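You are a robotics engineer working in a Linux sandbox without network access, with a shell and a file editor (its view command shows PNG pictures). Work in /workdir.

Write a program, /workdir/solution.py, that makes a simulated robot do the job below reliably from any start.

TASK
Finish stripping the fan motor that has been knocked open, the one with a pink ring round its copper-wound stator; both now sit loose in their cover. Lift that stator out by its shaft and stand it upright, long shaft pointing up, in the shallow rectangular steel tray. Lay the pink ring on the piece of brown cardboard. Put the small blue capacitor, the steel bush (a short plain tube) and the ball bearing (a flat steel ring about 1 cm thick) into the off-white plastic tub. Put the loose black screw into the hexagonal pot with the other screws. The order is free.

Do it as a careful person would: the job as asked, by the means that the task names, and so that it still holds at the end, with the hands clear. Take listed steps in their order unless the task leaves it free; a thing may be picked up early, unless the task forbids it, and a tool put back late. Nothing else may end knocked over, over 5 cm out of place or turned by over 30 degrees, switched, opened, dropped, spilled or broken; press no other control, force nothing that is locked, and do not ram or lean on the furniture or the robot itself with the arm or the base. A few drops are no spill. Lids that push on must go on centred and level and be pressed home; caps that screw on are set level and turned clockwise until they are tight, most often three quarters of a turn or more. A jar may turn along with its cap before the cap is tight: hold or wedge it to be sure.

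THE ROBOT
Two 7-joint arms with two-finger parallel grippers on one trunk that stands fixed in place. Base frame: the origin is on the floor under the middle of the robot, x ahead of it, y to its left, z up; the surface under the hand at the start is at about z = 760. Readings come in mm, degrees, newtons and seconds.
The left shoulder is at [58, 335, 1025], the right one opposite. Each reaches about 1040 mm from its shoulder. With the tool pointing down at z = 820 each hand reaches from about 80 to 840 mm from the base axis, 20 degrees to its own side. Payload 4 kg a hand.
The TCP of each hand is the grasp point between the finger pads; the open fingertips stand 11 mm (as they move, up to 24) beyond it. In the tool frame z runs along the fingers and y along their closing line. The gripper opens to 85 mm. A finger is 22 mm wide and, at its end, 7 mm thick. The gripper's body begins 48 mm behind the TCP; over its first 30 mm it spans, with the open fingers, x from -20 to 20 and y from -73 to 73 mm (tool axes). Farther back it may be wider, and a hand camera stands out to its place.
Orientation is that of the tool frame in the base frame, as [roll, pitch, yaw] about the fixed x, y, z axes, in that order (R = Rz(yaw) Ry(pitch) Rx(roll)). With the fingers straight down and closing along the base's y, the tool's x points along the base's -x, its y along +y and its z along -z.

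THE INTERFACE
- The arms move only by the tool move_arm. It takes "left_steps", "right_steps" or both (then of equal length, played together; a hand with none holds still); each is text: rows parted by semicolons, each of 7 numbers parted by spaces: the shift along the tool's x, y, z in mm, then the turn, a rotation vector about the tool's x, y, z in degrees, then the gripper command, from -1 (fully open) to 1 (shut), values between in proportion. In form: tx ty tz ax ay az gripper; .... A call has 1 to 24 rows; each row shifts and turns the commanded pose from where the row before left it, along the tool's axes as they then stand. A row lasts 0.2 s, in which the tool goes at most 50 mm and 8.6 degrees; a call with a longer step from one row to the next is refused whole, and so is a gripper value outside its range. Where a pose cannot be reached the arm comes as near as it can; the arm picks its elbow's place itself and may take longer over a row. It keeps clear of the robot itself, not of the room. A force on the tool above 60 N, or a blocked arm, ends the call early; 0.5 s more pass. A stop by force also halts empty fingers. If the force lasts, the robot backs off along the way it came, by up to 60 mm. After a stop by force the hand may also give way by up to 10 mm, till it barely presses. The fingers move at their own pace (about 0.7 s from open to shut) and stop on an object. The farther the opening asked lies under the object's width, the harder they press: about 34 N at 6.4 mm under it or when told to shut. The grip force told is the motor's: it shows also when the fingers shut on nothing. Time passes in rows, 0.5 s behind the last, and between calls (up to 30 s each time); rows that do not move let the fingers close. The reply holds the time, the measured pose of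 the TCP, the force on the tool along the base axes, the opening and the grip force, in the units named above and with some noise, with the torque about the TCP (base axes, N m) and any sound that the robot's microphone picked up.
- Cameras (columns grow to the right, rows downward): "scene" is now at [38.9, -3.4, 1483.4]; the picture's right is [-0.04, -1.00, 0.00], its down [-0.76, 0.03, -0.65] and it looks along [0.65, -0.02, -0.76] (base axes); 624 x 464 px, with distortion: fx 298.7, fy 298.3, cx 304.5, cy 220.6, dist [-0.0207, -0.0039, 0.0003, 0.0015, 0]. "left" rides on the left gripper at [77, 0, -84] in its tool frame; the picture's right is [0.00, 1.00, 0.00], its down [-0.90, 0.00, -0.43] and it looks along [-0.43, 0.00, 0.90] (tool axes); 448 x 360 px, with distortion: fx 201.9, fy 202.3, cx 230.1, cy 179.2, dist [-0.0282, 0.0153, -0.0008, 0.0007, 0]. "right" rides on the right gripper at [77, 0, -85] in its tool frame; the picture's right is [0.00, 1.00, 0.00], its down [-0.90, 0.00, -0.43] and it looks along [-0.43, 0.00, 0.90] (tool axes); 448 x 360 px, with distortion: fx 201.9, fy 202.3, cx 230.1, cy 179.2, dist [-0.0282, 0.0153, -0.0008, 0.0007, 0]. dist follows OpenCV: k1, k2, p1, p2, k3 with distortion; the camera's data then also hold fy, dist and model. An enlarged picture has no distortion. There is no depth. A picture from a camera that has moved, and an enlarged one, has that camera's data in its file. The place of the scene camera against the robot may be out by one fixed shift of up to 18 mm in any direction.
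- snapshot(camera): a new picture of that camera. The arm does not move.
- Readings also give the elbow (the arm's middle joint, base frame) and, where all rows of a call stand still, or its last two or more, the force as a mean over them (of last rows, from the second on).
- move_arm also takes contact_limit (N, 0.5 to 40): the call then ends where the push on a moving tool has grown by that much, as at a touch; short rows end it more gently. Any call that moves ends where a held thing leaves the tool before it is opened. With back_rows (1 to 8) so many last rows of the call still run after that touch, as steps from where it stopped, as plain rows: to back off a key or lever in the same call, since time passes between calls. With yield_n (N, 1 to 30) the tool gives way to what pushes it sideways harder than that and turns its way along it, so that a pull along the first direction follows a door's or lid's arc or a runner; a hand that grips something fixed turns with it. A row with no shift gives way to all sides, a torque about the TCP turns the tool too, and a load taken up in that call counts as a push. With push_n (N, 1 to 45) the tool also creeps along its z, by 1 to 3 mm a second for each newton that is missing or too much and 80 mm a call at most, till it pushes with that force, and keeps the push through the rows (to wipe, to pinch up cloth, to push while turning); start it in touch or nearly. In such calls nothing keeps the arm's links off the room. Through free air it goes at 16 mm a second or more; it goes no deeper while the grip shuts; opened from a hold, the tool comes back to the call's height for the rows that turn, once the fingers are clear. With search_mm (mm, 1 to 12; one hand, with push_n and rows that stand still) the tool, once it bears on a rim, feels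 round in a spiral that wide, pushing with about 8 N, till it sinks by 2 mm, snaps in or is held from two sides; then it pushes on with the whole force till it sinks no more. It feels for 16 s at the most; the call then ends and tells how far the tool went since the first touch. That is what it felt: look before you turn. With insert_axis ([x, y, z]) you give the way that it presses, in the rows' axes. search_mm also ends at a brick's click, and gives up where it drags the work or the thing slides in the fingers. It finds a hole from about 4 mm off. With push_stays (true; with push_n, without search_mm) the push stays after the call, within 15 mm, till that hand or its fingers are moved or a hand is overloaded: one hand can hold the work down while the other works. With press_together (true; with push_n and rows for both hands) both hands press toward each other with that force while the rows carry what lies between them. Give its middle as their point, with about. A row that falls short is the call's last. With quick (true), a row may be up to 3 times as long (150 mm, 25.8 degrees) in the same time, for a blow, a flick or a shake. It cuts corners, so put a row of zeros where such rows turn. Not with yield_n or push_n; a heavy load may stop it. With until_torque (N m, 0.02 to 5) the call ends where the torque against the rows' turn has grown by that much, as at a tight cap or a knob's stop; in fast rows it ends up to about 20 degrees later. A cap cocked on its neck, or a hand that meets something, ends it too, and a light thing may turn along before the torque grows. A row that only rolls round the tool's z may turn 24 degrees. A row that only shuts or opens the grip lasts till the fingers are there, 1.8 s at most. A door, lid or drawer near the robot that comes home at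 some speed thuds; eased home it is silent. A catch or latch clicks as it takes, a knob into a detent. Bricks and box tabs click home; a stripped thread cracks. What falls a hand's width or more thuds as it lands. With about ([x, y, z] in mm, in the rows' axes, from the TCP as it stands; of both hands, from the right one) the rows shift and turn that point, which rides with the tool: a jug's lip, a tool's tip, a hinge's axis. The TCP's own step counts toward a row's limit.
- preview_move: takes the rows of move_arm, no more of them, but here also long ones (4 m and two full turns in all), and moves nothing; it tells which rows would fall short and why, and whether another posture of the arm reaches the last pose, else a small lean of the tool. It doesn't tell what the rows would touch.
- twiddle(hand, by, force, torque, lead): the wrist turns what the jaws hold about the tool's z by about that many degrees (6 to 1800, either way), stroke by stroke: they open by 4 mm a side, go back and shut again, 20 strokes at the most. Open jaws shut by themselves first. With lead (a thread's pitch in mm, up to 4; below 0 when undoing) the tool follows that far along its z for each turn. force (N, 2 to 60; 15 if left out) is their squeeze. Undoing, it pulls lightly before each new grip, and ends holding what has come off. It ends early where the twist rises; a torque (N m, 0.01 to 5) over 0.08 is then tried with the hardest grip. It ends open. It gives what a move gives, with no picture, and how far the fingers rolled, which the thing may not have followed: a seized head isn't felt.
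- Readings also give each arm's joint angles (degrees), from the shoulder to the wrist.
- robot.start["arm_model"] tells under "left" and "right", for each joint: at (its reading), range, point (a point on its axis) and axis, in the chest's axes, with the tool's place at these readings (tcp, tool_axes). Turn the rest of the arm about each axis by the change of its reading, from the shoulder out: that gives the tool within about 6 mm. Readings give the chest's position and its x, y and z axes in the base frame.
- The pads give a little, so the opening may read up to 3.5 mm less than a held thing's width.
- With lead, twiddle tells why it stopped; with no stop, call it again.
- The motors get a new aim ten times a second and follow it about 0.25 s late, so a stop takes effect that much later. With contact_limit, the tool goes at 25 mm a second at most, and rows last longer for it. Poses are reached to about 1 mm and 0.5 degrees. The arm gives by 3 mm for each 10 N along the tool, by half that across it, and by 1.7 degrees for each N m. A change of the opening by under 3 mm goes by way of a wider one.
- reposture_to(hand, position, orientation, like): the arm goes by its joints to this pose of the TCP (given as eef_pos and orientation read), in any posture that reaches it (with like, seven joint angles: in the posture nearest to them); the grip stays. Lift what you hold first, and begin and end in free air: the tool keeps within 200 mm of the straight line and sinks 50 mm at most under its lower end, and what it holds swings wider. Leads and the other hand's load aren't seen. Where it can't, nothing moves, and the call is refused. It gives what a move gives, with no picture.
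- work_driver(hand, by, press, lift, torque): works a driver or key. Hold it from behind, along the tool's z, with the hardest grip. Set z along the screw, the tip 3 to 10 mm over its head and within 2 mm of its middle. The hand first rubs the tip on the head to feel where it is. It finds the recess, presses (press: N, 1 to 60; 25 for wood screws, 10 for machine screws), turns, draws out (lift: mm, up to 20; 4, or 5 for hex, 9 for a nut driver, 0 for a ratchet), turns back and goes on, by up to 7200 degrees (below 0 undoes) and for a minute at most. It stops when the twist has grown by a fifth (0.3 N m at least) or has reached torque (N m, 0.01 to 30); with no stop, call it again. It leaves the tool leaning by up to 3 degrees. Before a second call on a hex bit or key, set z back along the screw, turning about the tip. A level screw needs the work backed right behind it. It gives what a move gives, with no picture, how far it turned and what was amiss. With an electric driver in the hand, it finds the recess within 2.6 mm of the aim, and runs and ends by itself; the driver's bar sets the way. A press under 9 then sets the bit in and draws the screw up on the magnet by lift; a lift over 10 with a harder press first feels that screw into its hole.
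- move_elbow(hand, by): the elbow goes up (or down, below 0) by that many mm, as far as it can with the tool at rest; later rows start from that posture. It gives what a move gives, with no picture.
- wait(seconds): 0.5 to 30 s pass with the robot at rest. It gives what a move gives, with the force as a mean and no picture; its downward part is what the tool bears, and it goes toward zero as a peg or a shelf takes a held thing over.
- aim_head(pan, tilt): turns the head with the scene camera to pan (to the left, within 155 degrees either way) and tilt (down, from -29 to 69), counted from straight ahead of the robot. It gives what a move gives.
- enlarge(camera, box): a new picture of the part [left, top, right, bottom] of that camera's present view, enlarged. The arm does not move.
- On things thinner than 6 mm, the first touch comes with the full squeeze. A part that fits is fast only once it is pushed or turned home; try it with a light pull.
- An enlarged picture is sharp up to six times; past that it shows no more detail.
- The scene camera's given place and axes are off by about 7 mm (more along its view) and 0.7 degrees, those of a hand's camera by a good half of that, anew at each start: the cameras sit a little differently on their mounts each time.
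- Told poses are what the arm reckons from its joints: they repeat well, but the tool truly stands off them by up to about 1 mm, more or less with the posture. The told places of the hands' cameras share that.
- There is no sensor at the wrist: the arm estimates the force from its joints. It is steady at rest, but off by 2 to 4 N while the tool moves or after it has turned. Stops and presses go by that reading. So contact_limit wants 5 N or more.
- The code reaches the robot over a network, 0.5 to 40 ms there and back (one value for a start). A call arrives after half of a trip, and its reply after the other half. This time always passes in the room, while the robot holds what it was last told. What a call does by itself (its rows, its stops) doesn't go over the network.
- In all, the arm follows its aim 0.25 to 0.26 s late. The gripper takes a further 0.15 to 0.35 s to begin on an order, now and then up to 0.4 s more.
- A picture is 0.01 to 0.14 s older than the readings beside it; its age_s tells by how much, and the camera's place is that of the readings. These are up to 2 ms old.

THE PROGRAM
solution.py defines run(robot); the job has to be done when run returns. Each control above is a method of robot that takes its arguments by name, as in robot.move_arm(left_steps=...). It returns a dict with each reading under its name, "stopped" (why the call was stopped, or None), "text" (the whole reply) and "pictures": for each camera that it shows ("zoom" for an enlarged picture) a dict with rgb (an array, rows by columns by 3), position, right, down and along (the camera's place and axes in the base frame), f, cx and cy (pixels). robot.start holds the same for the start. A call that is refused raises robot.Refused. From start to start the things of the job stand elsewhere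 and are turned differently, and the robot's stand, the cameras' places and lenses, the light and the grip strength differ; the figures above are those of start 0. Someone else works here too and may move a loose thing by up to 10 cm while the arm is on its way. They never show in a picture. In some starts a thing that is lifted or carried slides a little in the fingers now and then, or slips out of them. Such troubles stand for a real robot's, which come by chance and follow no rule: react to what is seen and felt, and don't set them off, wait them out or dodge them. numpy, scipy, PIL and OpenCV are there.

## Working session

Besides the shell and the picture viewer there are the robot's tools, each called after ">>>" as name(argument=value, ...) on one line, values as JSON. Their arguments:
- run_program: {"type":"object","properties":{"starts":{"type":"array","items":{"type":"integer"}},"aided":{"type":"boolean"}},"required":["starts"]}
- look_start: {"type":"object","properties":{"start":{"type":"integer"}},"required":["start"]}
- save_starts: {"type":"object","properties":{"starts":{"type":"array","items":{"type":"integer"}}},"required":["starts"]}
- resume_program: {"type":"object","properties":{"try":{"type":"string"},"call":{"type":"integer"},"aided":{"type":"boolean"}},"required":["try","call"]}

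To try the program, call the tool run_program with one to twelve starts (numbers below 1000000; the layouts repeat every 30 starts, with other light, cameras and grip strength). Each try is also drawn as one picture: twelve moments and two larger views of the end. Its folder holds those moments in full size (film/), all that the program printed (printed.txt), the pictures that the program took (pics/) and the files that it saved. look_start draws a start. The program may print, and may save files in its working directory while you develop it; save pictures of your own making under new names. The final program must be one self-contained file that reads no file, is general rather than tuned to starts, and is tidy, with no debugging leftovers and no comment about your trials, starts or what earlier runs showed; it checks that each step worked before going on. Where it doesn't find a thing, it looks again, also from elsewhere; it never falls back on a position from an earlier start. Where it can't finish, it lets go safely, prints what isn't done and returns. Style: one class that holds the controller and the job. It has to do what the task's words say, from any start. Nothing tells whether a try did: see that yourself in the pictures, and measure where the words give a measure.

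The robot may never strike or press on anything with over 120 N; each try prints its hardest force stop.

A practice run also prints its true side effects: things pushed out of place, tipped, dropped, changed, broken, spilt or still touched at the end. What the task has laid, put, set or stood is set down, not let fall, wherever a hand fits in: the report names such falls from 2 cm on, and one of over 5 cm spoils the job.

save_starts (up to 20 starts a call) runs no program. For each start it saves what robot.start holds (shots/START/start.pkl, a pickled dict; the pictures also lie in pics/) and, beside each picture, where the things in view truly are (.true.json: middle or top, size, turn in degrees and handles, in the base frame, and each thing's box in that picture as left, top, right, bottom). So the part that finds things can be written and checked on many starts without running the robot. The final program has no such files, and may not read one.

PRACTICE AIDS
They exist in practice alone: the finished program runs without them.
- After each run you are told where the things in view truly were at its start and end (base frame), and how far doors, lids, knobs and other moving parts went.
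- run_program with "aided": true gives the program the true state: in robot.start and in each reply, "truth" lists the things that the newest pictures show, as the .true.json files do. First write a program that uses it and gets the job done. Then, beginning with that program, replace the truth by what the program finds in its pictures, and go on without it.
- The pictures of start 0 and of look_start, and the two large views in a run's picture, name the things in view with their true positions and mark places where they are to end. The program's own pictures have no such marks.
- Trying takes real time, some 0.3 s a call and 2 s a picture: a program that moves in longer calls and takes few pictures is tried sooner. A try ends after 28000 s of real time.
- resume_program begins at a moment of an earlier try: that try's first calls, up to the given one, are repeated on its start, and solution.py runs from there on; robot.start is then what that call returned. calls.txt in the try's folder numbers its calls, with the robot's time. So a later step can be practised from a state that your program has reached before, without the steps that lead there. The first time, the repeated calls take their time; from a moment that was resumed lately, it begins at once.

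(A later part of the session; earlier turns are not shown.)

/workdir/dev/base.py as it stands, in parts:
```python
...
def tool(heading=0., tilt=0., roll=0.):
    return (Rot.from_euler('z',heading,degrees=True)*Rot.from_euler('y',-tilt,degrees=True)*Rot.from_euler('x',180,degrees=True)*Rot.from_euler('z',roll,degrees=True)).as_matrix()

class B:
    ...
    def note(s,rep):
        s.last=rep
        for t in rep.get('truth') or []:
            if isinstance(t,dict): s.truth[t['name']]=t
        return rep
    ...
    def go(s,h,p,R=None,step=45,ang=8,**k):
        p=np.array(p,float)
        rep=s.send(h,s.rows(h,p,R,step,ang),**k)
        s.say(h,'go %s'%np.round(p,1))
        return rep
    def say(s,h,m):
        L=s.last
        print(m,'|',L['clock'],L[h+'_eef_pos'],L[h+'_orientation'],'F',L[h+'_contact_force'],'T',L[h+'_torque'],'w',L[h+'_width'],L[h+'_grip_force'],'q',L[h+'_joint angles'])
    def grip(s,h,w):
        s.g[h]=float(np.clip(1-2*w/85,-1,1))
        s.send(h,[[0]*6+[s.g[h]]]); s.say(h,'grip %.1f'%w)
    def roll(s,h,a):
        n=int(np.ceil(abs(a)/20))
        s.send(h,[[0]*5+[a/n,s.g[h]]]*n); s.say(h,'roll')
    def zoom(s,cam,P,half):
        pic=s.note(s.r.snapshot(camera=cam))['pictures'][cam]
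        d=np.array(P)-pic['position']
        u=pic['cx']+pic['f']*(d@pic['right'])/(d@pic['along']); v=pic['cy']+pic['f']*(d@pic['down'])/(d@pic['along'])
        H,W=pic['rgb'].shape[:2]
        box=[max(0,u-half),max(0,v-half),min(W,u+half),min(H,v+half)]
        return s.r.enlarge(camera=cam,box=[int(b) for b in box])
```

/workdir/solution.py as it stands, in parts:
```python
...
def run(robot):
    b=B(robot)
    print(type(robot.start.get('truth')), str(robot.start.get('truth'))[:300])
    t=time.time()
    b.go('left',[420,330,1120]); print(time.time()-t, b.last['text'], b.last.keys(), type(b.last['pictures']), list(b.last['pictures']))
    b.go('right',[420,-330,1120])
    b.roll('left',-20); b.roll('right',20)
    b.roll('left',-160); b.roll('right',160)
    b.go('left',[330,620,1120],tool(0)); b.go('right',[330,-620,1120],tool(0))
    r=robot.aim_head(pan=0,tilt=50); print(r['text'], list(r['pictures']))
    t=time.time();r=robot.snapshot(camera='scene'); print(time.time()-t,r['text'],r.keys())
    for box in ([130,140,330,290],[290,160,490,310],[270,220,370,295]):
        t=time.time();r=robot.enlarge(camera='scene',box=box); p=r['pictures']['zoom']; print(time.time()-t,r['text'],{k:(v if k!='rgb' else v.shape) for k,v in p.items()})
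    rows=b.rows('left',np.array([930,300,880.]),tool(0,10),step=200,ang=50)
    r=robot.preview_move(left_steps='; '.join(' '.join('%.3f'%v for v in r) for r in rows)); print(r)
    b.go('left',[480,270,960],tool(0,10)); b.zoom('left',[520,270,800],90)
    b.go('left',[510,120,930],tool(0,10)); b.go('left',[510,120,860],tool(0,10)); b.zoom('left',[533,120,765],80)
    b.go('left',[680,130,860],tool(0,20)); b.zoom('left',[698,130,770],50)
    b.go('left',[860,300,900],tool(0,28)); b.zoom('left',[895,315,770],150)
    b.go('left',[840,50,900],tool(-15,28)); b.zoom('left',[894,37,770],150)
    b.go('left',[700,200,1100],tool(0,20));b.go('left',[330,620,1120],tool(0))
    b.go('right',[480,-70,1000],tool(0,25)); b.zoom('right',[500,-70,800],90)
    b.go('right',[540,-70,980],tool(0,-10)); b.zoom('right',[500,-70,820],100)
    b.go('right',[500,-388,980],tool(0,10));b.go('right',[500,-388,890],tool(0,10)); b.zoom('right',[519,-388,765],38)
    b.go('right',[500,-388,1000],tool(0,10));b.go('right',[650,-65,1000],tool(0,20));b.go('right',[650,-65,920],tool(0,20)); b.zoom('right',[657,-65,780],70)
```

```bash
cd /workdir && cut -c1-700 runs/002_start0/printed.txt; cut -c1-200 runs/002_start0/calls.txt; ls runs/002_start0 runs/002_start0/*/
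```

```text
<class 'list'> [{'name': 'burnt fan stator', 'centre': [500.0, -70.0, 837.0], 'size': [135.0, 135.0, 145.0], 'yaw': -90.0, 'tilt': 0, 'foot_top_z': [764.0, 909.0]}, {'name': 'parts tray', 'top': [895.0, 315.0, 764.0], 'size': [214.0, 144.0], 'yaw': -143.0}, {'name': 'old fan rotor ring', 'centre': [500.0, -70.0, 7
go [ 420.  330. 1120.] | 1.3 [419.6, 330.5, 1119.6] [-179.8, 0.0, 179.9] F [-1.1, -3.2, 0.5] T [0.51, -0.17, 0.06] w 85.3 0.0 q [-43.7, 11.2, -53.2, 85.1, 8.8, 88.0, 170.8]
1.5496535301208496 clock: 1.3
left_eef_pos: [419.6, 330.5, 1119.6]
left_orientation: [-179.8, 0.0, 179.9]
left_contact_force: [-1.1, -3.2, 0.5]
left_torque: [0.51, -0.17, 0.06]
left_width: 85.3
left_grip_force: 0.0
left_joint angles: [-43.7, 11.2, -53.2, 85.1, 8.8, 88.0, 170.8]
left_elbow: [110.0, 388.9, 1437.8]
right_eef_pos: [431.0, -162.5, 1077.2]
right_orientation: [180.0, 0.1, 179.9]
right_contact_force: [-0.6, 0.1, 0.3]
right_torque: [0.08, -0.05, 0.0]
right_width: 85.3
right_grip_force: 0.0
right_joint angles: [-9.7, 18.8, -47.5, 84.4, 13.9, 82.7, 142.0]
right_elbow: [188.1, -360.1, 1425.0]
left joints allow a turn about the tool's z of: [50.0, -350.0]
chest position: [-0.0, 0.2, 1024.7]
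chest axes: [[1.0, 0.0, 0.0], [0.0, 1.0, 0.0], [0.0, 0.0, 1.0]]
head pan, tilt: [-2.0, 49.1] dict_keys(['stopped', 'text', 'clock', 'left_eef_pos', 'left_orientation', 'left_contact_force', 'left_torque', 'left_width', 'left_grip_force', 'left_joint angles', 'left_elbow', 'right_eef_pos', 'right_orientation', 'right_contact_force', 'right_torque', 'right_width', 'right_grip_force', 'right_joint angles', 'right_elbow', "left joints allow a turn about the tool's z of", 'chest position', 'chest axes', 'head pan, tilt', 'truth', 'pictures']) <class 'dict'> []
go [ 420. -330. 1120.] | 3.4 [420.4, -329.1, 1120.1] [180.0, 0.1, 179.9] F [0.3, -0.6, 0.9] T [0.11, 0.09, -0.03] w 85.3 0.1 q [-36.0, 9.6, -43.2, 85.1, 6.5, 87.8, 172.9]
roll | 4.2 [419.3, 330.4, 1119.7] [179.9, 0.1, -160.1] F [-3.3, 0.1, 0.6] T [0.1, -0.55, 0.14] w 85.3 0.1 q [-40.7, 10.5, -49.3, 85.2, 8.0, 88.0, 151.6]
roll | 5.1 [420.2, -329.1, 1119.7] [-180.0, 0.0, 160.0] F [-1.2, 1.0, 1.7] T [-0.01, -0.33, -0.11] w 85.3 0.0 q [-33.6, 9.2, -40.2, 85.2, 5.9, 87.8, 153.5]
roll | 8.2 [420.0, 330.2, 1119.7] [179.8, -0.1, 0.1] F [-5.8, -2.4, -2.9] T [0.6, -0.63, 0.24] w 85.3 0.0 q [44.1, 7.2, 51.9, 87.6, -5.9, 87.8, 7.7]
roll | 11.4 [419.9, -328.8, 1119.9] [-179.8, -0.2, -0.1] F [-1.0, -0.8, 4.4] T [0.31, -0.5, -0.12] w 85.3 0.0 q [52.3, 8.5, 62.4, 87.8, -7.8, 88.1, 10.0]
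go [ 330.  620. 1120.] | 14.0 [329.1, 618.9, 1120.5] [-179.9, -0.1, 0.2] F [-5.3, -1.5, -1.8] T [0.59, -0.42, 0.07] w 85.3 0.1 q [-0.1, 16.3, 64.8, 82.0, -14.8, 90.7, 63.6]
go [ 330. -620. 1120.] | 15.9 [329.6, -620.6, 1120.8] [-179.9, 0.0, 0.0] F [-1.5, -0.6, 3.8] T [0.27, -0.63, -0.03] w 85.3 0.0 q [0.9, 17.8, 68.0, 81.5, -16.5, 91.6, 65.7]
clock: 17.0
left_eef_pos: [329.1, 619.0, 1120.6]
left_orientation: [-179.9, -0.2, 0.2]
left_contact_force: [-5.2, -1.1, -0.3]
left_torque: [0.67, -0.46, 0.05]
left_width: 85.3
left_grip_force: 0.0
left_joint angles: [-0.2, 16.3, 64.8, 82.0, -14.8, 90.7, 63.6]
left_elbow: [184.2, 338.9, 1427.0]
right_eef_pos: [330.0, -620.0, 1120.9]
right_orientation: [179.8, 0.0, 0.0]
right_contact_force: [-0.9, -1.0, 4.3]
right_torque: [0.32, -0.51, -0.01]
right_width: 85.3
right_grip_force: 0.0
right_joint angles: [1.5, 17.5, 68.1, 81.8, -16.2, 91.3, 65.3]
right_elbow: [193.0, -336.0, 1424.2]
chest position: [-0.0, 0.2, 1024.7]
chest axes: [[1.0, 0.0, 0.0], [0.0, 1.0, 0.0], [0.0, 0.0, 1.0]]
head pan, tilt: [0.0, 50.1] []
0.9297914505004883 taken dict_keys(['stopped', 'text', 'taken', 'truth', 'pictures'])
0.6223533153533936 3.02 times; it has an f, cx and cy of its own {'position': array([ 3.7700e+01, -1.0000e-01,  1.4817e+03]), 'right': array([-7.e-04, -1.e+00,  0.e+00]), 'down': array([-7.671e-01,  5.000e-04, -6.416e-01]), 'along': array([ 6.416e-01, -4.000e-04, -7.671e-01]), 'f': 901.5, 'cx': 540.2, 'cy': 246.4, 'age_s': 0.028, 'rgb': (458, 624, 3)}
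0.627615213394165 3.03 times; it has an f, cx and cy of its own {'position': array([ 3.7700e+01, -1.0000e-01,  1.4817e+03]), 'right': array([-6.e-04, -1.e+00,  0.e+00]), 'down': array([-7.671e-01,  5.000e-04, -6.416e-01]), 'along': array([ 6.416e-01, -4.000e-04, -7.671e-01]), 'f': 903.6, 'cx': 51.2, 'cy': 185.2, 'age_s': 0.038, 'rgb': (458, 624, 3)}
0.6294991970062256 6.09 times; it has an f, cx and cy of its own {'position': array([ 3.7700e+01, -1.0000e-01,  1.4817e+03]), 'right': array([-6.e-04, -1.e+00,  0.e+00]), 'down': array([-7.671e-01,  5.000e-04, -6.416e-01]), 'along': array([ 6.416e-01, -4.000e-04, -7.671e-01]), 'f': 1820.3, 'cx': 217.6, 'cy': 3.8, 'age_s': 0.025, 'rgb': (458, 624, 3)}
{'stopped': None, 'text': 'left hand would fall short: row 4 (row 4: joint 4 at its end (1 is at the shoulder); short by 146.0 mm and 2.0 degrees; no clear posture reaches the last pose from here; it does with the tool turned by [0.0, -30.0, 0.0] degrees about the base axes)', 'left hand would fall short': 'row 4 (row 4: joint 4 at its end (1 is at the shoulder); short by 146.0 mm and 2.0 degrees; no clear posture reaches the last pose from here; it does with the tool turned by [0.0, -30.0, 0.0] degrees about the base axes)', 'truth': [{'name': 'burnt fan stator', 'centre': [500.0, -70.0, 837.0], 'size': [135.0, 135.0, 145.0], 'yaw': -90.0, 'tilt': 0, 'foot_top_z': [764.0, 909.0]}, {'name': 
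go [480. 270. 960.] | 20.3 [479.2, 271.2, 960.8] [-180.0, -9.8, -0.1] F [-4.9, -0.4, -3.0] T [0.31, -0.48, 0.21] w 85.3 0.1 q [48.2, 18.3, 50.8, 108.9, -18.3, 50.7, 10.6]
Traceback (most recent call last):
  File "solution.py", line 73, in run
    b.go('left',[510,120,930],tool(0,10)); b.go('left',[510,120,860],tool(0,10)); b.zoom('left',[533,120,765],80)
    ~~~~^^^^^^^^^^^^^^^^^^^^^^^^^^^^^^^^^
  File "solution.py", line 37, in go
    rep=s.send(h,s.rows(h,p,R,step,ang),**k)
                 ~~~~~~^^^^^^^^^^^^^^^^
  File "solution.py", line 20, in rows
    p0,R0=s.pose(h)
          ~~~~~~^^^
  File "solution.py", line 18, in pose
    return np.array(s.last[h+'_eef_pos'],float), Rot.from_euler('xyz',s.last[h+'_orientation'],degrees=True).as_matrix()
                    ~~~~~~^^^^^^^^^^^^^^
KeyError: 'left_eef_pos'
1 1.3 s move_arm
2 3.4 s move_arm
3 4.2 s move_arm
4 5.1 s move_arm
5 8.2 s move_arm
6 11.4 s move_arm
7 14.0 s move_arm
8 15.9 s move_arm
9 17.0 s aim_head
10 17.0 s snapshot
11 17.0 s enlarge
12 17.0 s enlarge
13 17.0 s enlarge
14 17.0 s preview_move
15 20.3 s move_arm
16 20.3 s snapshot
17 20.3 s enlarge
runs/002_start0:
calls.txt
film
film.png
pics
printed.txt
solution.py

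runs/002_start0/film/:
00_0s.png
01_0s.png
02_5s.png
03_5s.png
04_11s.png
05_11s.png
06_17s.png
07_17s.png
08_17s.png
09_17s.png
10_20s.png
11_20s.png

runs/002_start0/pics/:
000_left.json
000_left.png
000_right.json
000_right.png
000_scene.json
000_scene.png
013_scene.json
013_scene.png
014_zoom.json
014_zoom.png
015_zoom.json
015_zoom.png
016_zoom.json
016_zoom.png
019_left.json
019_left.png
020_zoom.json
020_zoom.png
```

View /workdir/runs/002_start0/film.png

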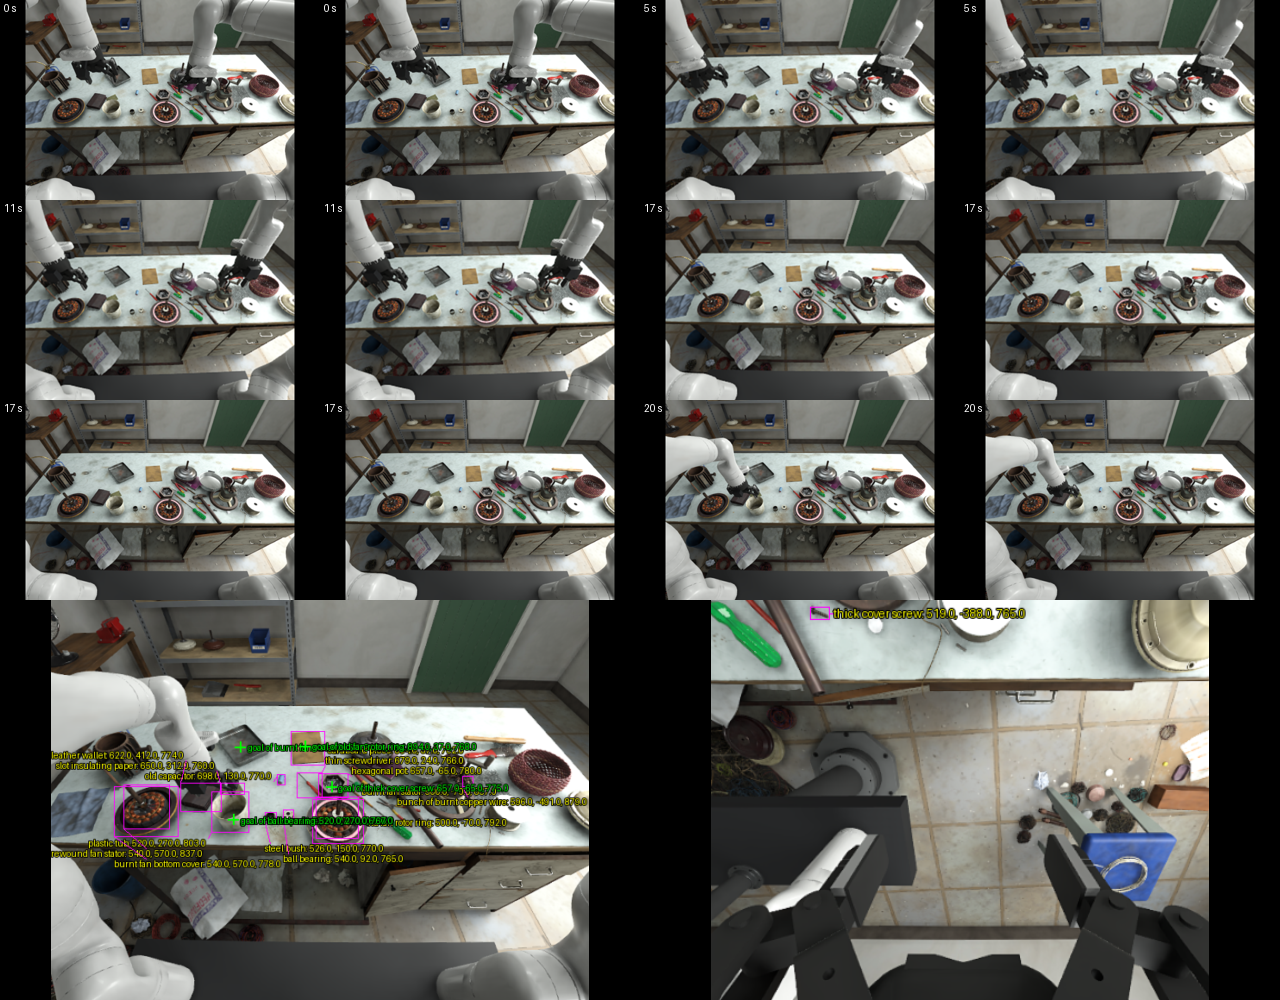

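```bash
cd /workdir && sed -i "s/        s.last=rep$/        if 'clock' in rep: s.last=rep/" dev/base.py solution.py && sed -i "s/; print(r)$//" solution.py && grep -n "s.last=rep" solution.py
cat > dev/mont.py <<'E'
import sys,glob
from PIL import Image, ImageDraw
out=sys.argv[1]; cols=int(sys.argv[2]); sc=float(sys.argv[3]); fs=sys.argv[4:]
ims=[Image.open(f).convert('RGB') for f in fs]
ims=[i.resize((int(i.width*sc),int(i.height*sc)),Image.LANCZOS) for i in ims]
w=max(i.width for i in ims);h=max(i.height for i in ims)
W=Image.new('RGB',(w*cols,h*((len(ims)+cols-1)//cols)))
for k,(i,f) in enumerate(zip(ims,fs)):
    ImageDraw.Draw(i).text((3,3),f.replace('runs/','').replace('pics/',''),fill=(255,255,0))
    W.paste(i,((k%cols)*w,(k//cols)*h))
W.save(out)
E
```

```text
13:        if 'clock' in rep: s.last=rep
```

>>> run_program(starts=[0], aided=true)

```text
start 0: the program ran to its end; ended at 47 s after 47 calls; force stops 0; side effects: none; picture: runs/003_start0/film.png
truly, at the start (base frame, mm): burnt fan stator middle [500.0, -70.0, 837.0], turned -90.0 degrees; parts tray top [895.0, 315.0, 764.0], turned -143.0 degrees; old fan rotor ring middle [500.0, -70.0, 792.0], turned -90.0 degrees; cardboard piece middle [894.0, 37.0, 762.0], turned 5.0 degrees; old capacitor middle [698.0, 130.0, 770.0], turned 171.0 degrees; plastic tub middle [520.0, 270.0, 803.0], turned -90.0 degrees; steel bush middle [526.0, 150.0, 770.0], turned -7.0 degrees; ball bearing middle [540.0, 92.0, 765.0], turned -176.0 degrees; thick cover screw middle [519.0, -388.0, 765.0], turned -110.0 degrees; hexagonal pot middle [657.0, -65.0, 780.0], turned -84.0 degrees; rewound fan bottom cover middle [500.0, -70.0, 778.0], turned -90.0 degrees; long screwdriver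 middle [552.0, -212.0, 773.0], turned 41.0 degrees; long-nose pliers handle middle [543.0, -282.0, 764.0], turned to 24.0 degrees (shut 0.0, open 24.0); claw hammer middle [526.0, -337.0, 784.0], turned -162.0 degrees; long-nose pliers middle [579.0, -288.0, 764.0], turned 68.0 degrees; short screwdriver middle [675.0, -152.0, 770.0], turned 52.0 degrees
truly, at the end (base frame, mm): burnt fan stator middle [500.0, -70.0, 837.0], turned -90.0 degrees; parts tray top [895.0, 315.0, 764.0], turned -143.0 degrees; old fan rotor ring middle [500.0, -70.0, 792.0], turned -90.0 degrees; cardboard piece middle [894.0, 37.0, 762.0], turned 5.0 degrees; old capacitor middle [698.0, 130.0, 770.0], turned 171.0 degrees; plastic tub middle [520.0, 270.0, 803.0], turned -90.0 degrees; steel bush middle [526.0, 150.0, 770.0], turned -7.0 degrees; ball bearing middle [540.0, 92.0, 765.0], turned -176.0 degrees; thick cover screw middle [519.0, -388.0, 765.0], turned -110.0 degrees; hexagonal pot middle [657.0, -65.0, 780.0], turned -84.0 degrees; thin screwdriver middle [679.0, 24.0, 766.0], turned 37.0 degrees; short screwdriver middle [675.0, -152.0, 770.0], turned 52.0 degrees; combination pliers handle middle [730.0, -158.0, 767.0], turned to 0.0 degrees (shut 0.0, open 32.0); rewound fan bottom cover middle [500.0, -70.0, 778.0], turned -90.0 degrees; combination pliers middle [749.0, -164.0, 767.0], turned 36.0 degrees; pin punch middle [690.0, -250.0, 764.0], turned 43.0 degrees
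truly, parts that move: long-nose pliers handle turns from 0 (shut) to 24 (open) degrees: 24 at the start, 24 to 24 on the way, 24 at the end; winder crank turns from 0 (shut) to 360 (open) degrees: 0 at the start, 0 to 0 on the way, 0 at the end; combination pliers handle turns from 0 (shut) to 32 (open) degrees: 0 at the start, 0 to 0 on the way, 0 at the end
 0.2] F [-5.3, -1.0, -3.2] T [0.35, -0.53, 0.2] w 85.3 0.1 q [48.7, 18.4, 51.4, 109.1, -18.5, 50.4, 10.6]
go [510. 120. 930.] | 21.6 [509.4, 118.7, 930.6] [-179.9, -10.0, -0.3] F [-5.0, -2.8, -1.6] T [0.67, -0.44, 0.28] w 85.3 0.1 q [58.9, 30.9, 46.8, 97.8, -23.9, 52.4, -4.6]
go [510. 120. 860.] | 23.2 [509.9, 119.4, 859.8] [179.9, -10.0, -0.3] F [-8.6, -2.4, 0.5] T [0.42, -1.27, 0.32] w 85.3 0.0 q [54.7, 36.2, 40.8, 103.2, -29.5, 41.7, -0.2]
go [680. 130. 860.] | 24.6 [680.3, 131.7, 859.4] [180.0, -19.6, 0.2] F [-4.4, -3.0, -2.3] T [0.62, -0.44, 0.25] w 85.3 0.1 q [42.3, 48.6, 39.8, 81.0, -34.4, 42.8, 4.0]
go [860. 300. 900.] | 26.3 [859.3, 299.2, 900.2] [179.8, -28.1, 0.2] F [-6.8, -2.5, -0.4] T [0.59, -0.63, 0.34] w 85.3 0.1 q [14.5, 58.7, 34.0, 49.7, -36.2, 50.8, 14.2]
go [840.  50. 900.] | 28.0 [839.9, 51.1, 900.5] [-179.5, -28.1, -15.0] F [-6.4, -0.6, -0.3] T [0.27, -0.52, 0.32] w 85.3 0.1 q [30.4, 64.0, 36.0, 37.3, -34.5, 56.7, 6.3]
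go [ 700.  200. 1100.] | 29.9 [700.0, 201.8, 1099.1] [179.3, -20.0, -0.1] F [-4.9, -1.4, -2.5] T [0.38, -0.46, 0.2] w 85.3 0.0 q [32.1, 37.0, 43.5, 54.4, -26.2, 76.3, 2.6]
go [ 330.  620. 1120.] | 33.0 [329.0, 618.4, 1122.9] [-179.8, -0.3, 0.0] F [-4.0, -2.4, -3.0] T [0.49, -0.45, 0.29] w 85.3 0.1 q [-4.9, 14.1, 56.5, 81.8, -11.9, 90.1, 60.5]
go [ 480.  -70. 1000.] | 37.0 [478.9, -71.7, 1000.8] [-179.9, -24.7, -0.2] F [-1.4, 0.1, 2.7] T [0.13, -0.42, -0.06] w 85.3 0.1 q [61.8, 15.8, 25.9, 103.6, 11.9, 43.0, -45.5]
go [540. -70. 980.] | 39.3 [540.3, -68.3, 980.0] [179.7, 9.6, 0.1] F [-0.9, -0.8, 3.4] T [0.28, -0.64, -0.06] w 85.3 0.1 q [33.5, 42.5, 16.3, 57.5, -14.0, 90.5, -19.3]
go [ 500. -388.  980.] | 41.7 [499.6, -388.9, 979.2] [-179.7, -9.6, -0.1] F [-0.8, -0.9, 3.7] T [0.33, -0.37, -0.01] w 85.3 0.0 q [7.3, 15.9, 20.9, 102.5, -9.9, 53.6, 17.5]
go [ 500. -388.  890.] | 42.6 [500.8, -388.1, 889.5] [179.8, -10.0, 0.0] F [-1.7, -1.2, 4.1] T [0.35, -0.55, 0.0] w 85.3 0.1 q [4.9, 23.3, 18.0, 111.4, -14.5, 37.2, 21.9]
go [ 500. -388. 1000.] | 43.7 [499.7, -387.1, 1000.5] [-179.7, -10.2, 0.0] F [-1.5, -0.7, 3.1] T [0.35, -0.52, -0.06] w 85.3 0.0 q [7.3, 14.2, 20.4, 100.5, -8.7, 56.5, 16.3]
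go [ 650.  -65. 1000.] | 45.8 [650.3, -65.8, 997.6] [179.6, -19.6, 0.0] F [-1.4, -1.0, 3.5] T [0.28, -0.38, 0.03] w 85.3 0.1 q [38.5, 36.8, 19.0, 67.9, -3.3, 59.1, -23.6]
go [650. -65. 920.] | 46.7 [650.2, -64.5, 921.4] [-179.8, -20.5, -0.1] F [-1.3, -1.1, 3.0] T [0.27, -0.46, 0.1] w 85.3 0.0 q [38.6, 40.0, 18.1, 77.1, -3.8, 45.8, -24.4]
```

```bash
cd /workdir && ls runs/003_start0/pics/*zoom.png; Z=(runs/003_start0/pics/*zoom.png); python3 dev/mont.py tmp/a.png 2 1.4 ${Z[@]:0:3}; python3 dev/mont.py tmp/b.png 3 1.4 ${Z[@]:3}
```

```text
runs/003_start0/pics/014_zoom.png
runs/003_start0/pics/015_zoom.png
runs/003_start0/pics/016_zoom.png
runs/003_start0/pics/020_zoom.png
runs/003_start0/pics/025_zoom.png
runs/003_start0/pics/028_zoom.png
runs/003_start0/pics/031_zoom.png
runs/003_start0/pics/034_zoom.png
runs/003_start0/pics/041_zoom.png
runs/003_start0/pics/044_zoom.png
runs/003_start0/pics/049_zoom.png
runs/003_start0/pics/054_zoom.png
```

View /workdir/tmp/a.png

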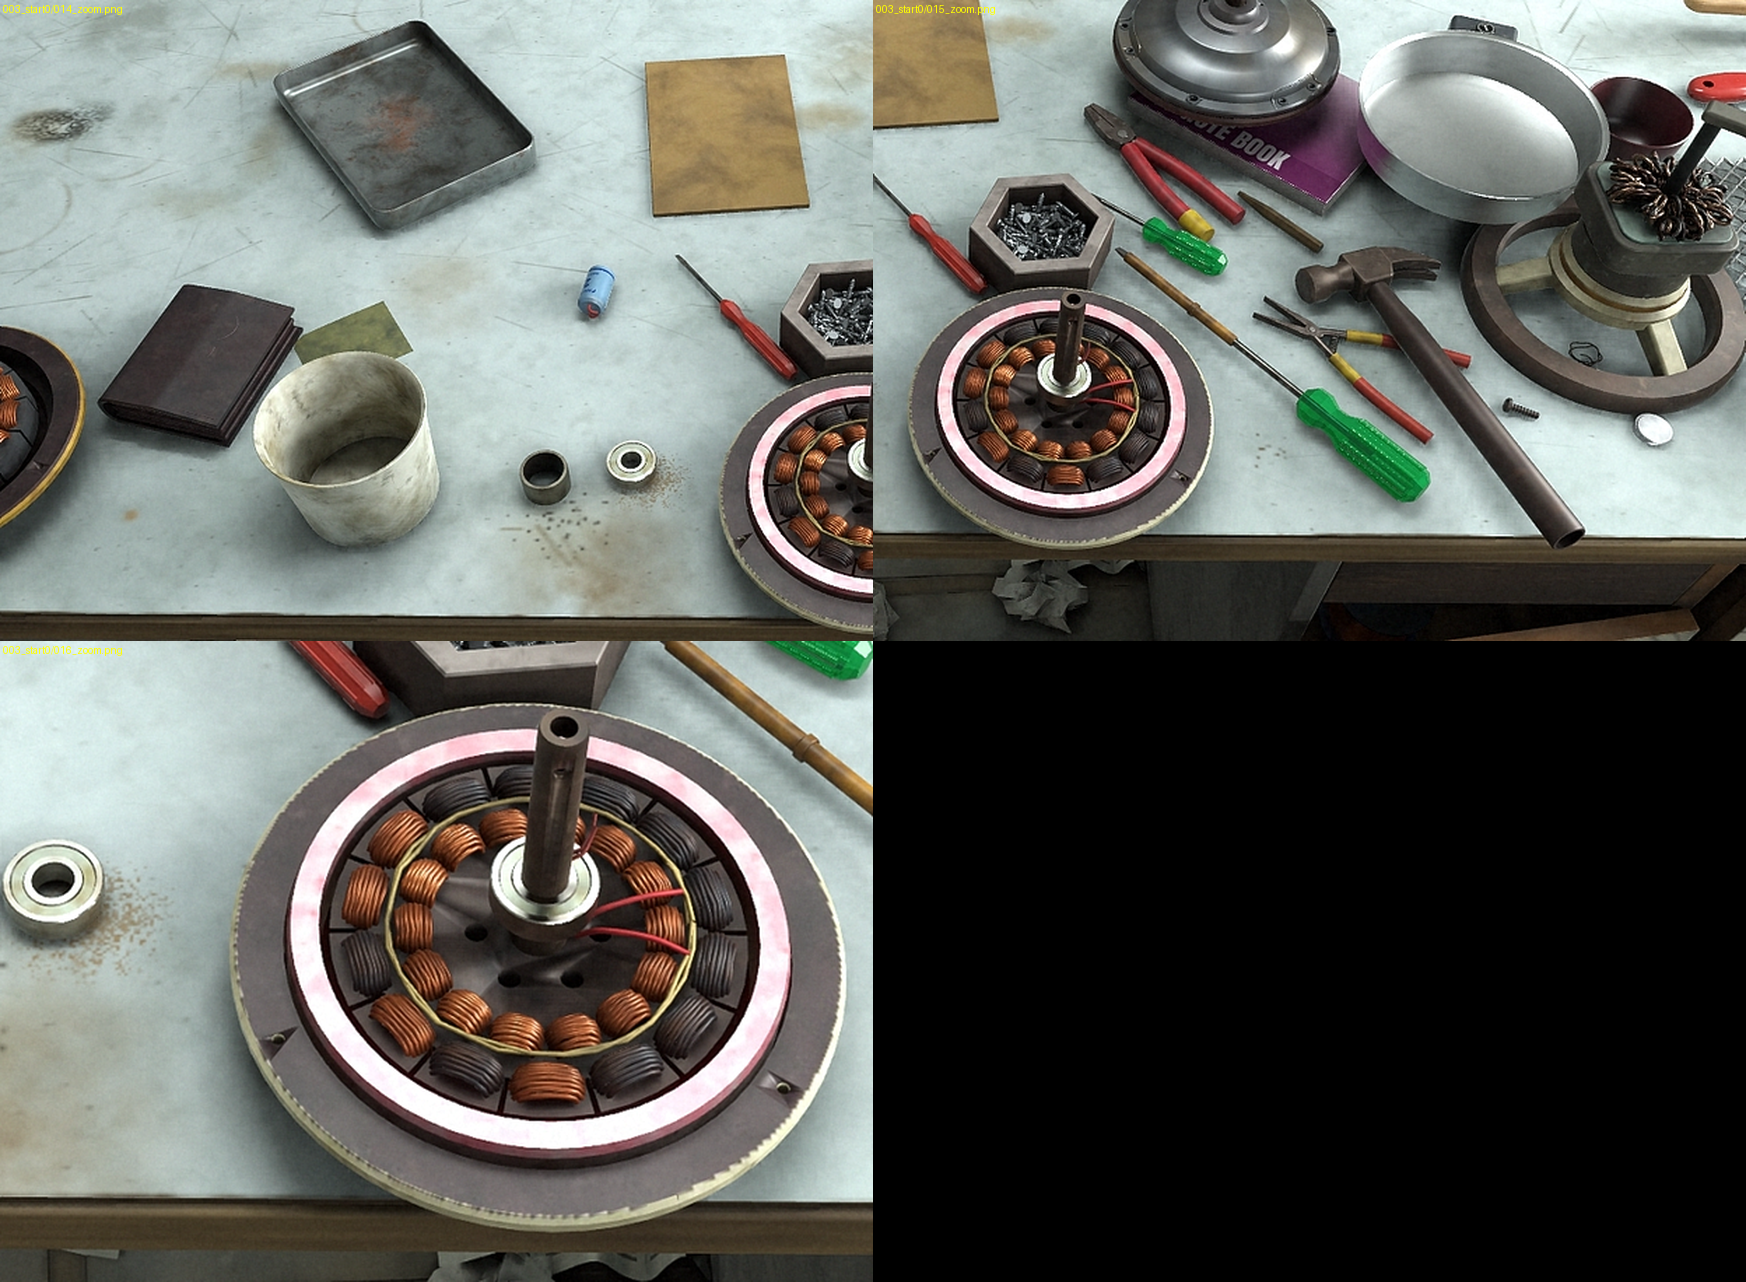

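View /workdir/tmp/b.png

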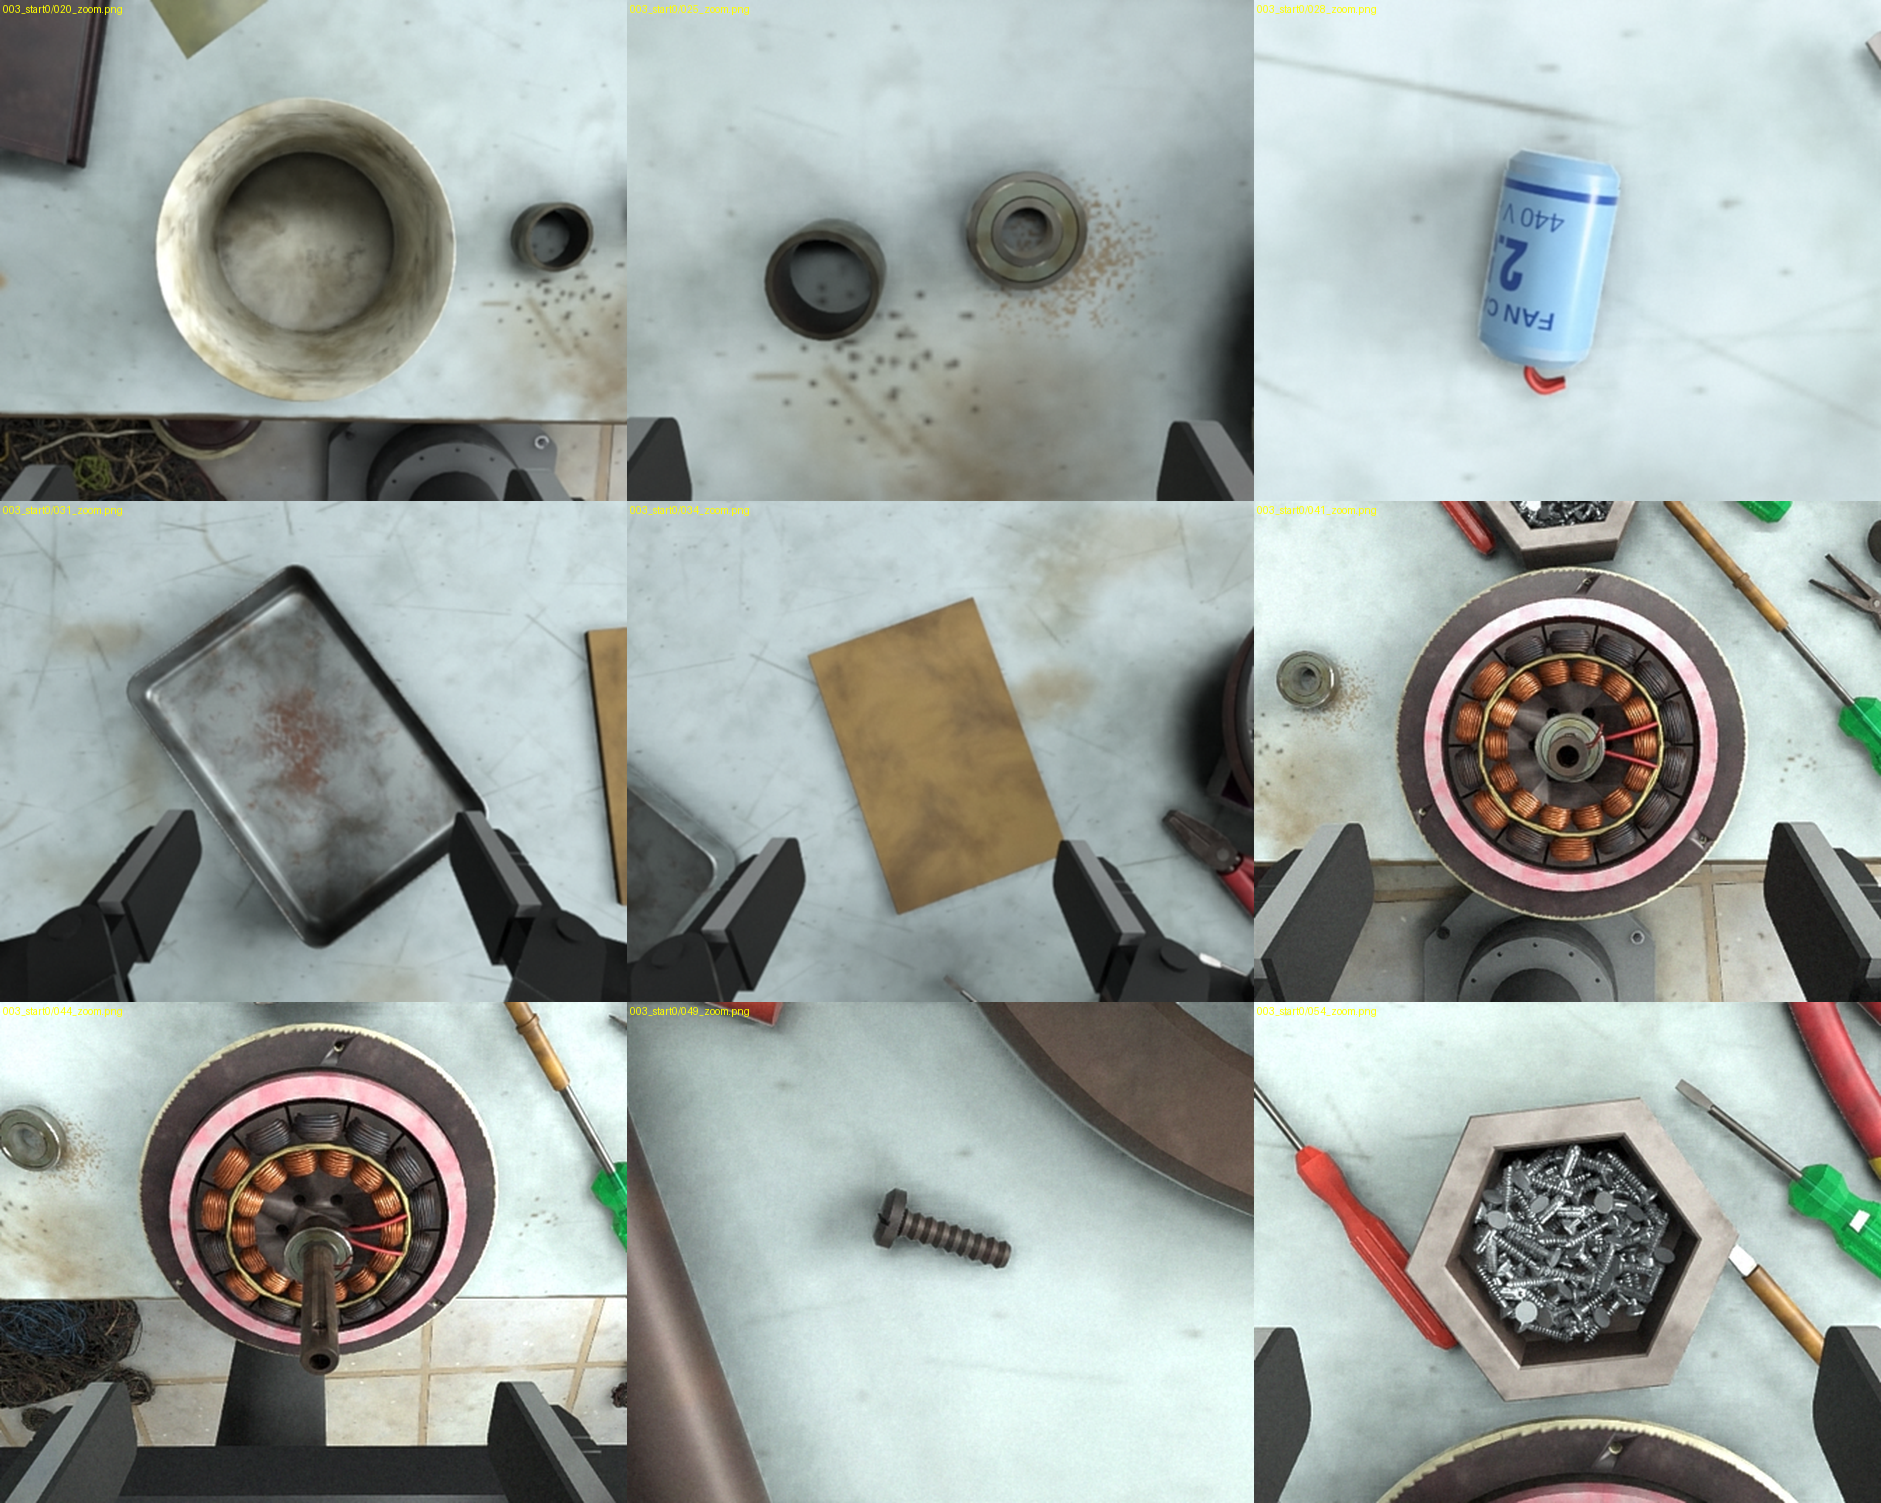

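```bash
cd /workdir && cat >> dev/base.py <<'E'

class C(B):
    def __init__(s,r):
        B.__init__(s,r); s.cmd={h:B.pose(s,h) for h in ('left','right')}
    def pose(s,h): return s.cmd[h]
    def send(s,h,rows,**k):
        rep=B.send(s,h,rows,**k)
        p,R=s.cmd[h]
        for r in rows:
            p=p+R@np.array(r[:3]); R=R@Rot.from_rotvec(r[3:6],degrees=True).as_matrix()
        s.cmd[h]=(p,R)
        if rep['stopped']: s.cmd[h]=B.pose(s,h)
        ex={k:v for k,v in rep.items() if not k.startswith(('left_','right_','chest','head','text','clock','truth','pictures','stopped'))}
        if ex: print('   extra',ex)
        return rep
    def wait(s,h,t=0.5):
        s.note(s.r.wait(seconds=t)); s.say(h,'wait')
    def rel(s,h,d,**k):
        return s.go(h,s.cmd[h][0]+np.array(d,float),**k)
    def show(s,*names):
        for n in names: print('   TRUTH',s.truth.get(n))
    def snap(s,c): return s.note(s.r.snapshot(camera=c))
E
cat dev/base.py > solution.py; cat >> solution.py <<'E'

def run(robot):
    b=C(robot); T=b.truth; L='left'
    b.go('right',[420,-330,1120]); b.roll('right',180); b.go('right',[330,-620,1120],tool(0))
    b.go(L,[420,330,1120]); b.roll(L,-180)
    b.note(robot.aim_head(pan=0,tilt=50))
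    S=np.array(T['burnt fan stator']['centre']); tray=np.array(T['parts tray']['top'])
    R=tool(-35,35)
    g=np.array([S[0],S[1],890])-5*R[:,2]
    b.go(L,g+[0,0,110],R); b.grip(L,50); b.wait(L)
    b.go(L,g,step=25); b.snap(L); b.grip(L,0); b.wait(L); b.snap(L)
    b.rel(L,[0,0,30],step=5); b.wait(L); b.zoom('scene',S,60); b.show('burnt fan stator','old fan rotor ring','rewound fan bottom cover')
    b.rel(L,[0,0,90],step=15); b.wait(L); b.zoom('scene',S+[0,0,40],60); b.snap(L); b.show('burnt fan stator','old fan rotor ring','rewound fan bottom cover')
    b.go('right',[400,-300,1000],tool(60,70)); b.go('right',[400,-300,850],tool(60,90)); b.zoom('right',S+[0,0,60],90)
    b.go('right',[400,-300,1000],tool(60,70)); b.go('right',[330,-620,1120],tool(0))
    R=tool(0,35); g=np.array([tray[0],tray[1],890])-5*R[:,2]
    b.go(L,g+[0,0,120],R,step=30); b.go(L,g+[0,0,20],R,step=20); b.wait(L); b.zoom('scene',tray+[0,0,50],50); b.show('burnt fan stator')
    b.go(L,g+[0,0,-10],R,step=2,contact_limit=6); b.wait(L); b.zoom('scene',tray+[0,0,50],50); b.show('burnt fan stator')
    b.grip(L,50); b.wait(L); b.snap(L); b.show('burnt fan stator')
    b.rel(L,-R[:,2]*80,step=20); b.zoom('scene',tray+[0,0,50],50); b.show('burnt fan stator')
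    b.go(L,[480,-50,1000],tool(-35,25)); b.zoom(L,S-[0,0,40],90)
E
```

```text
(no output)
```

>>> run_program(starts=[0], aided=true)

```text
start 0: the program ran to its end; ended at 57 s after 47 calls; force stops 0; side effects: none; picture: runs/004_start0/film.png
truly, at the start (base frame, mm): burnt fan stator middle [500.0, -70.0, 837.0], turned -90.0 degrees; parts tray top [895.0, 315.0, 764.0], turned -143.0 degrees; old fan rotor ring middle [500.0, -70.0, 792.0], turned -90.0 degrees; cardboard piece middle [894.0, 37.0, 762.0], turned 5.0 degrees; old capacitor middle [698.0, 130.0, 770.0], turned 171.0 degrees; plastic tub middle [520.0, 270.0, 803.0], turned -90.0 degrees; steel bush middle [526.0, 150.0, 770.0], turned -7.0 degrees; ball bearing middle [540.0, 92.0, 765.0], turned -176.0 degrees; thick cover screw middle [519.0, -388.0, 765.0], turned -110.0 degrees; hexagonal pot middle [657.0, -65.0, 780.0], turned -84.0 degrees; rewound fan bottom cover middle [500.0, -70.0, 778.0], turned -90.0 degrees; long screwdriver middle [552.0, -212.0, 773.0], turned 41.0 degrees; long-nose pliers handle middle [543.0, -282.0, 764.0], turned to 24.0 degrees (shut 0.0, open 24.0); claw hammer middle [526.0, -337.0, 784.0], turned -162.0 degrees; long-nose pliers middle [579.0, -288.0, 764.0], turned 68.0 degrees; short screwdriver middle [675.0, -152.0, 770.0], turned 52.0 degrees
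truly, at the end (base frame, mm): old fan rotor ring middle [500.0, -70.0, 792.0], turned -90.0 degrees; cardboard piece middle [894.0, 37.0, 762.0], turned 5.0 degrees; old capacitor middle [698.0, 130.0, 770.0], turned 171.0 degrees; plastic tub middle [520.0, 270.0, 803.0], turned -90.0 degrees; steel bush middle [526.0, 150.0, 770.0], turned -7.0 degrees; ball bearing middle [540.0, 92.0, 765.0], turned -176.0 degrees; thick cover screw middle [519.0, -388.0, 765.0], turned -110.0 degrees; hexagonal pot middle [657.0, -65.0, 780.0], turned -84.0 degrees; rewound fan bottom cover middle [500.0, -70.0, 778.0], turned -90.0 degrees; thin screwdriver middle [679.0, 24.0, 766.0], turned 37.0 degrees; long screwdriver middle [552.0, -212.0, 773.0], turned 41.0 degrees; short screwdriver middle [675.0, -152.0, 770.0], turned 52.0 degrees; long-nose pliers handle middle [543.0, -282.0, 764.0], turned to 24.0 degrees (shut 0.0, open 24.0); combination pliers handle middle [730.0, -158.0, 767.0], turned to 0.0 degrees (shut 0.0, open 32.0); long-nose pliers middle [579.0, -288.0, 764.0], turned 68.0 degrees; claw hammer middle [526.0, -337.0, 784.0], turned -162.0 degrees
truly, parts that move: long-nose pliers handle turns from 0 (shut) to 24 (open) degrees: 24 at the start, 24 to 24 on the way, 24 at the end; winder crank turns from 0 (shut) to 360 (open) degrees: 0 at the start, 0 to 0 on the way, 0 at the end; combination pliers handle turns from 0 (shut) to 32 (open) degrees: 0 at the start, 0 to 0 on the way, 0 at the end
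1.8]
   extra {"left joints allow a turn about the tool's z of": [190.0, -200.0]}
go [892.1 315.  914.1] | 45.0 [888.3, 316.7, 894.2] [-179.4, -34.0, -0.2] F [-6.3, -2.7, -9.3] T [0.61, -0.77, 0.53] w 14.9 33.5 q [13.5, 60.1, 33.9, 51.1, -40.0, 42.8, 18.5]
wait | 46.0 [888.3, 316.1, 894.5] [-179.5, -33.8, -0.1] F [-5.8, -2.9, -8.0] T [0.72, -0.34, 0.57] w 14.9 33.7 q [13.5, 60.1, 33.9, 50.9, -40.0, 43.1, 18.4]
   TRUTH {'name': 'burnt fan stator', 'centre': [889.0, 317.0, 837.0], 'size': [135.0, 135.0, 145.0], 'yaw': -51.0, 'tilt': 2, 'foot_top_z': [762.0, 911.0]}
STOP stopped in row 14 (left hand): the force on the tool changed by as much as was asked; the commanded pose now lies on the row's line, as far along as the tool got
   extra {"left joints allow a turn about the tool's z of": [200.0, -200.0]}
go [892.1 315.  884.1] | 49.3 [891.2, 315.8, 894.2] [179.8, -35.2, 0.2] F [1.5, 1.8, -7.5] T [-0.25, -0.04, -0.3] w 14.9 33.4 q [13.1, 59.7, 32.6, 52.2, -40.5, 40.7, 19.4]
wait | 50.3 [891.3, 315.9, 894.2] [179.8, -35.1, 0.2] F [1.0, 1.4, -8.7] T [-0.2, -0.08, -0.26] w 14.9 34.1 q [13.1, 59.8, 32.6, 52.1, -40.4, 40.8, 19.4]
   TRUTH {'name': 'burnt fan stator', 'centre': [894.0, 316.0, 836.0], 'size': [135.0, 135.0, 145.0], 'yaw': -50.0, 'tilt': 0, 'foot_top_z': [763.0, 909.0]}
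   extra {"left joints allow a turn about the tool's z of": [200.0, -200.0]}
grip 50.0 | 51.6 [891.7, 315.5, 894.8] [179.8, -35.2, 0.2] F [0.8, -0.8, -1.3] T [-0.04, -0.08, 0.09] w 50.5 0.1 q [13.1, 59.8, 32.6, 51.9, -40.4, 40.9, 19.2]
wait | 52.6 [891.6, 315.5, 894.3] [179.8, -35.1, 0.2] F [0.0, -1.8, -1.1] T [0.09, -0.08, 0.11] w 50.5 0.0 q [13.1, 59.9, 32.6, 51.9, -40.4, 40.9, 19.2]
   TRUTH {'name': 'burnt fan stator', 'centre': [894.0, 317.0, 836.0], 'size': [135.0, 135.0, 145.0], 'yaw': -50.0, 'tilt': 0, 'foot_top_z': [764.0, 909.0]}
   extra {"left joints allow a turn about the tool's z of": [200.0, -210.0]}
go [845.3 315.8 959.7] | 54.1 [845.6, 315.1, 959.8] [179.8, -35.2, 0.2] F [1.0, -0.1, -1.5] T [0.04, -0.13, -0.06] w 50.5 0.1 q [15.9, 49.5, 33.2, 61.8, -37.8, 41.6, 20.6]
   TRUTH {'name': 'burnt fan stator', 'centre': [894.0, 317.0, 836.0], 'size': [135.0, 135.0, 145.0], 'yaw': -50.0, 'tilt': 0, 'foot_top_z': [764.0, 909.0]}
   extra {"left joints allow a turn about the tool's z of": [230.0, -220.0]}
go [ 480.  -50. 1000.] | 57.2 [480.6, -50.2, 999.9] [-179.8, -24.8, -35.2] F [0.6, 0.0, -0.3] T [-0.04, 0.09, -0.15] w 50.5 0.1 q [68.1, 23.4, 34.2, 94.9, -16.9, 41.4, 6.4]
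```

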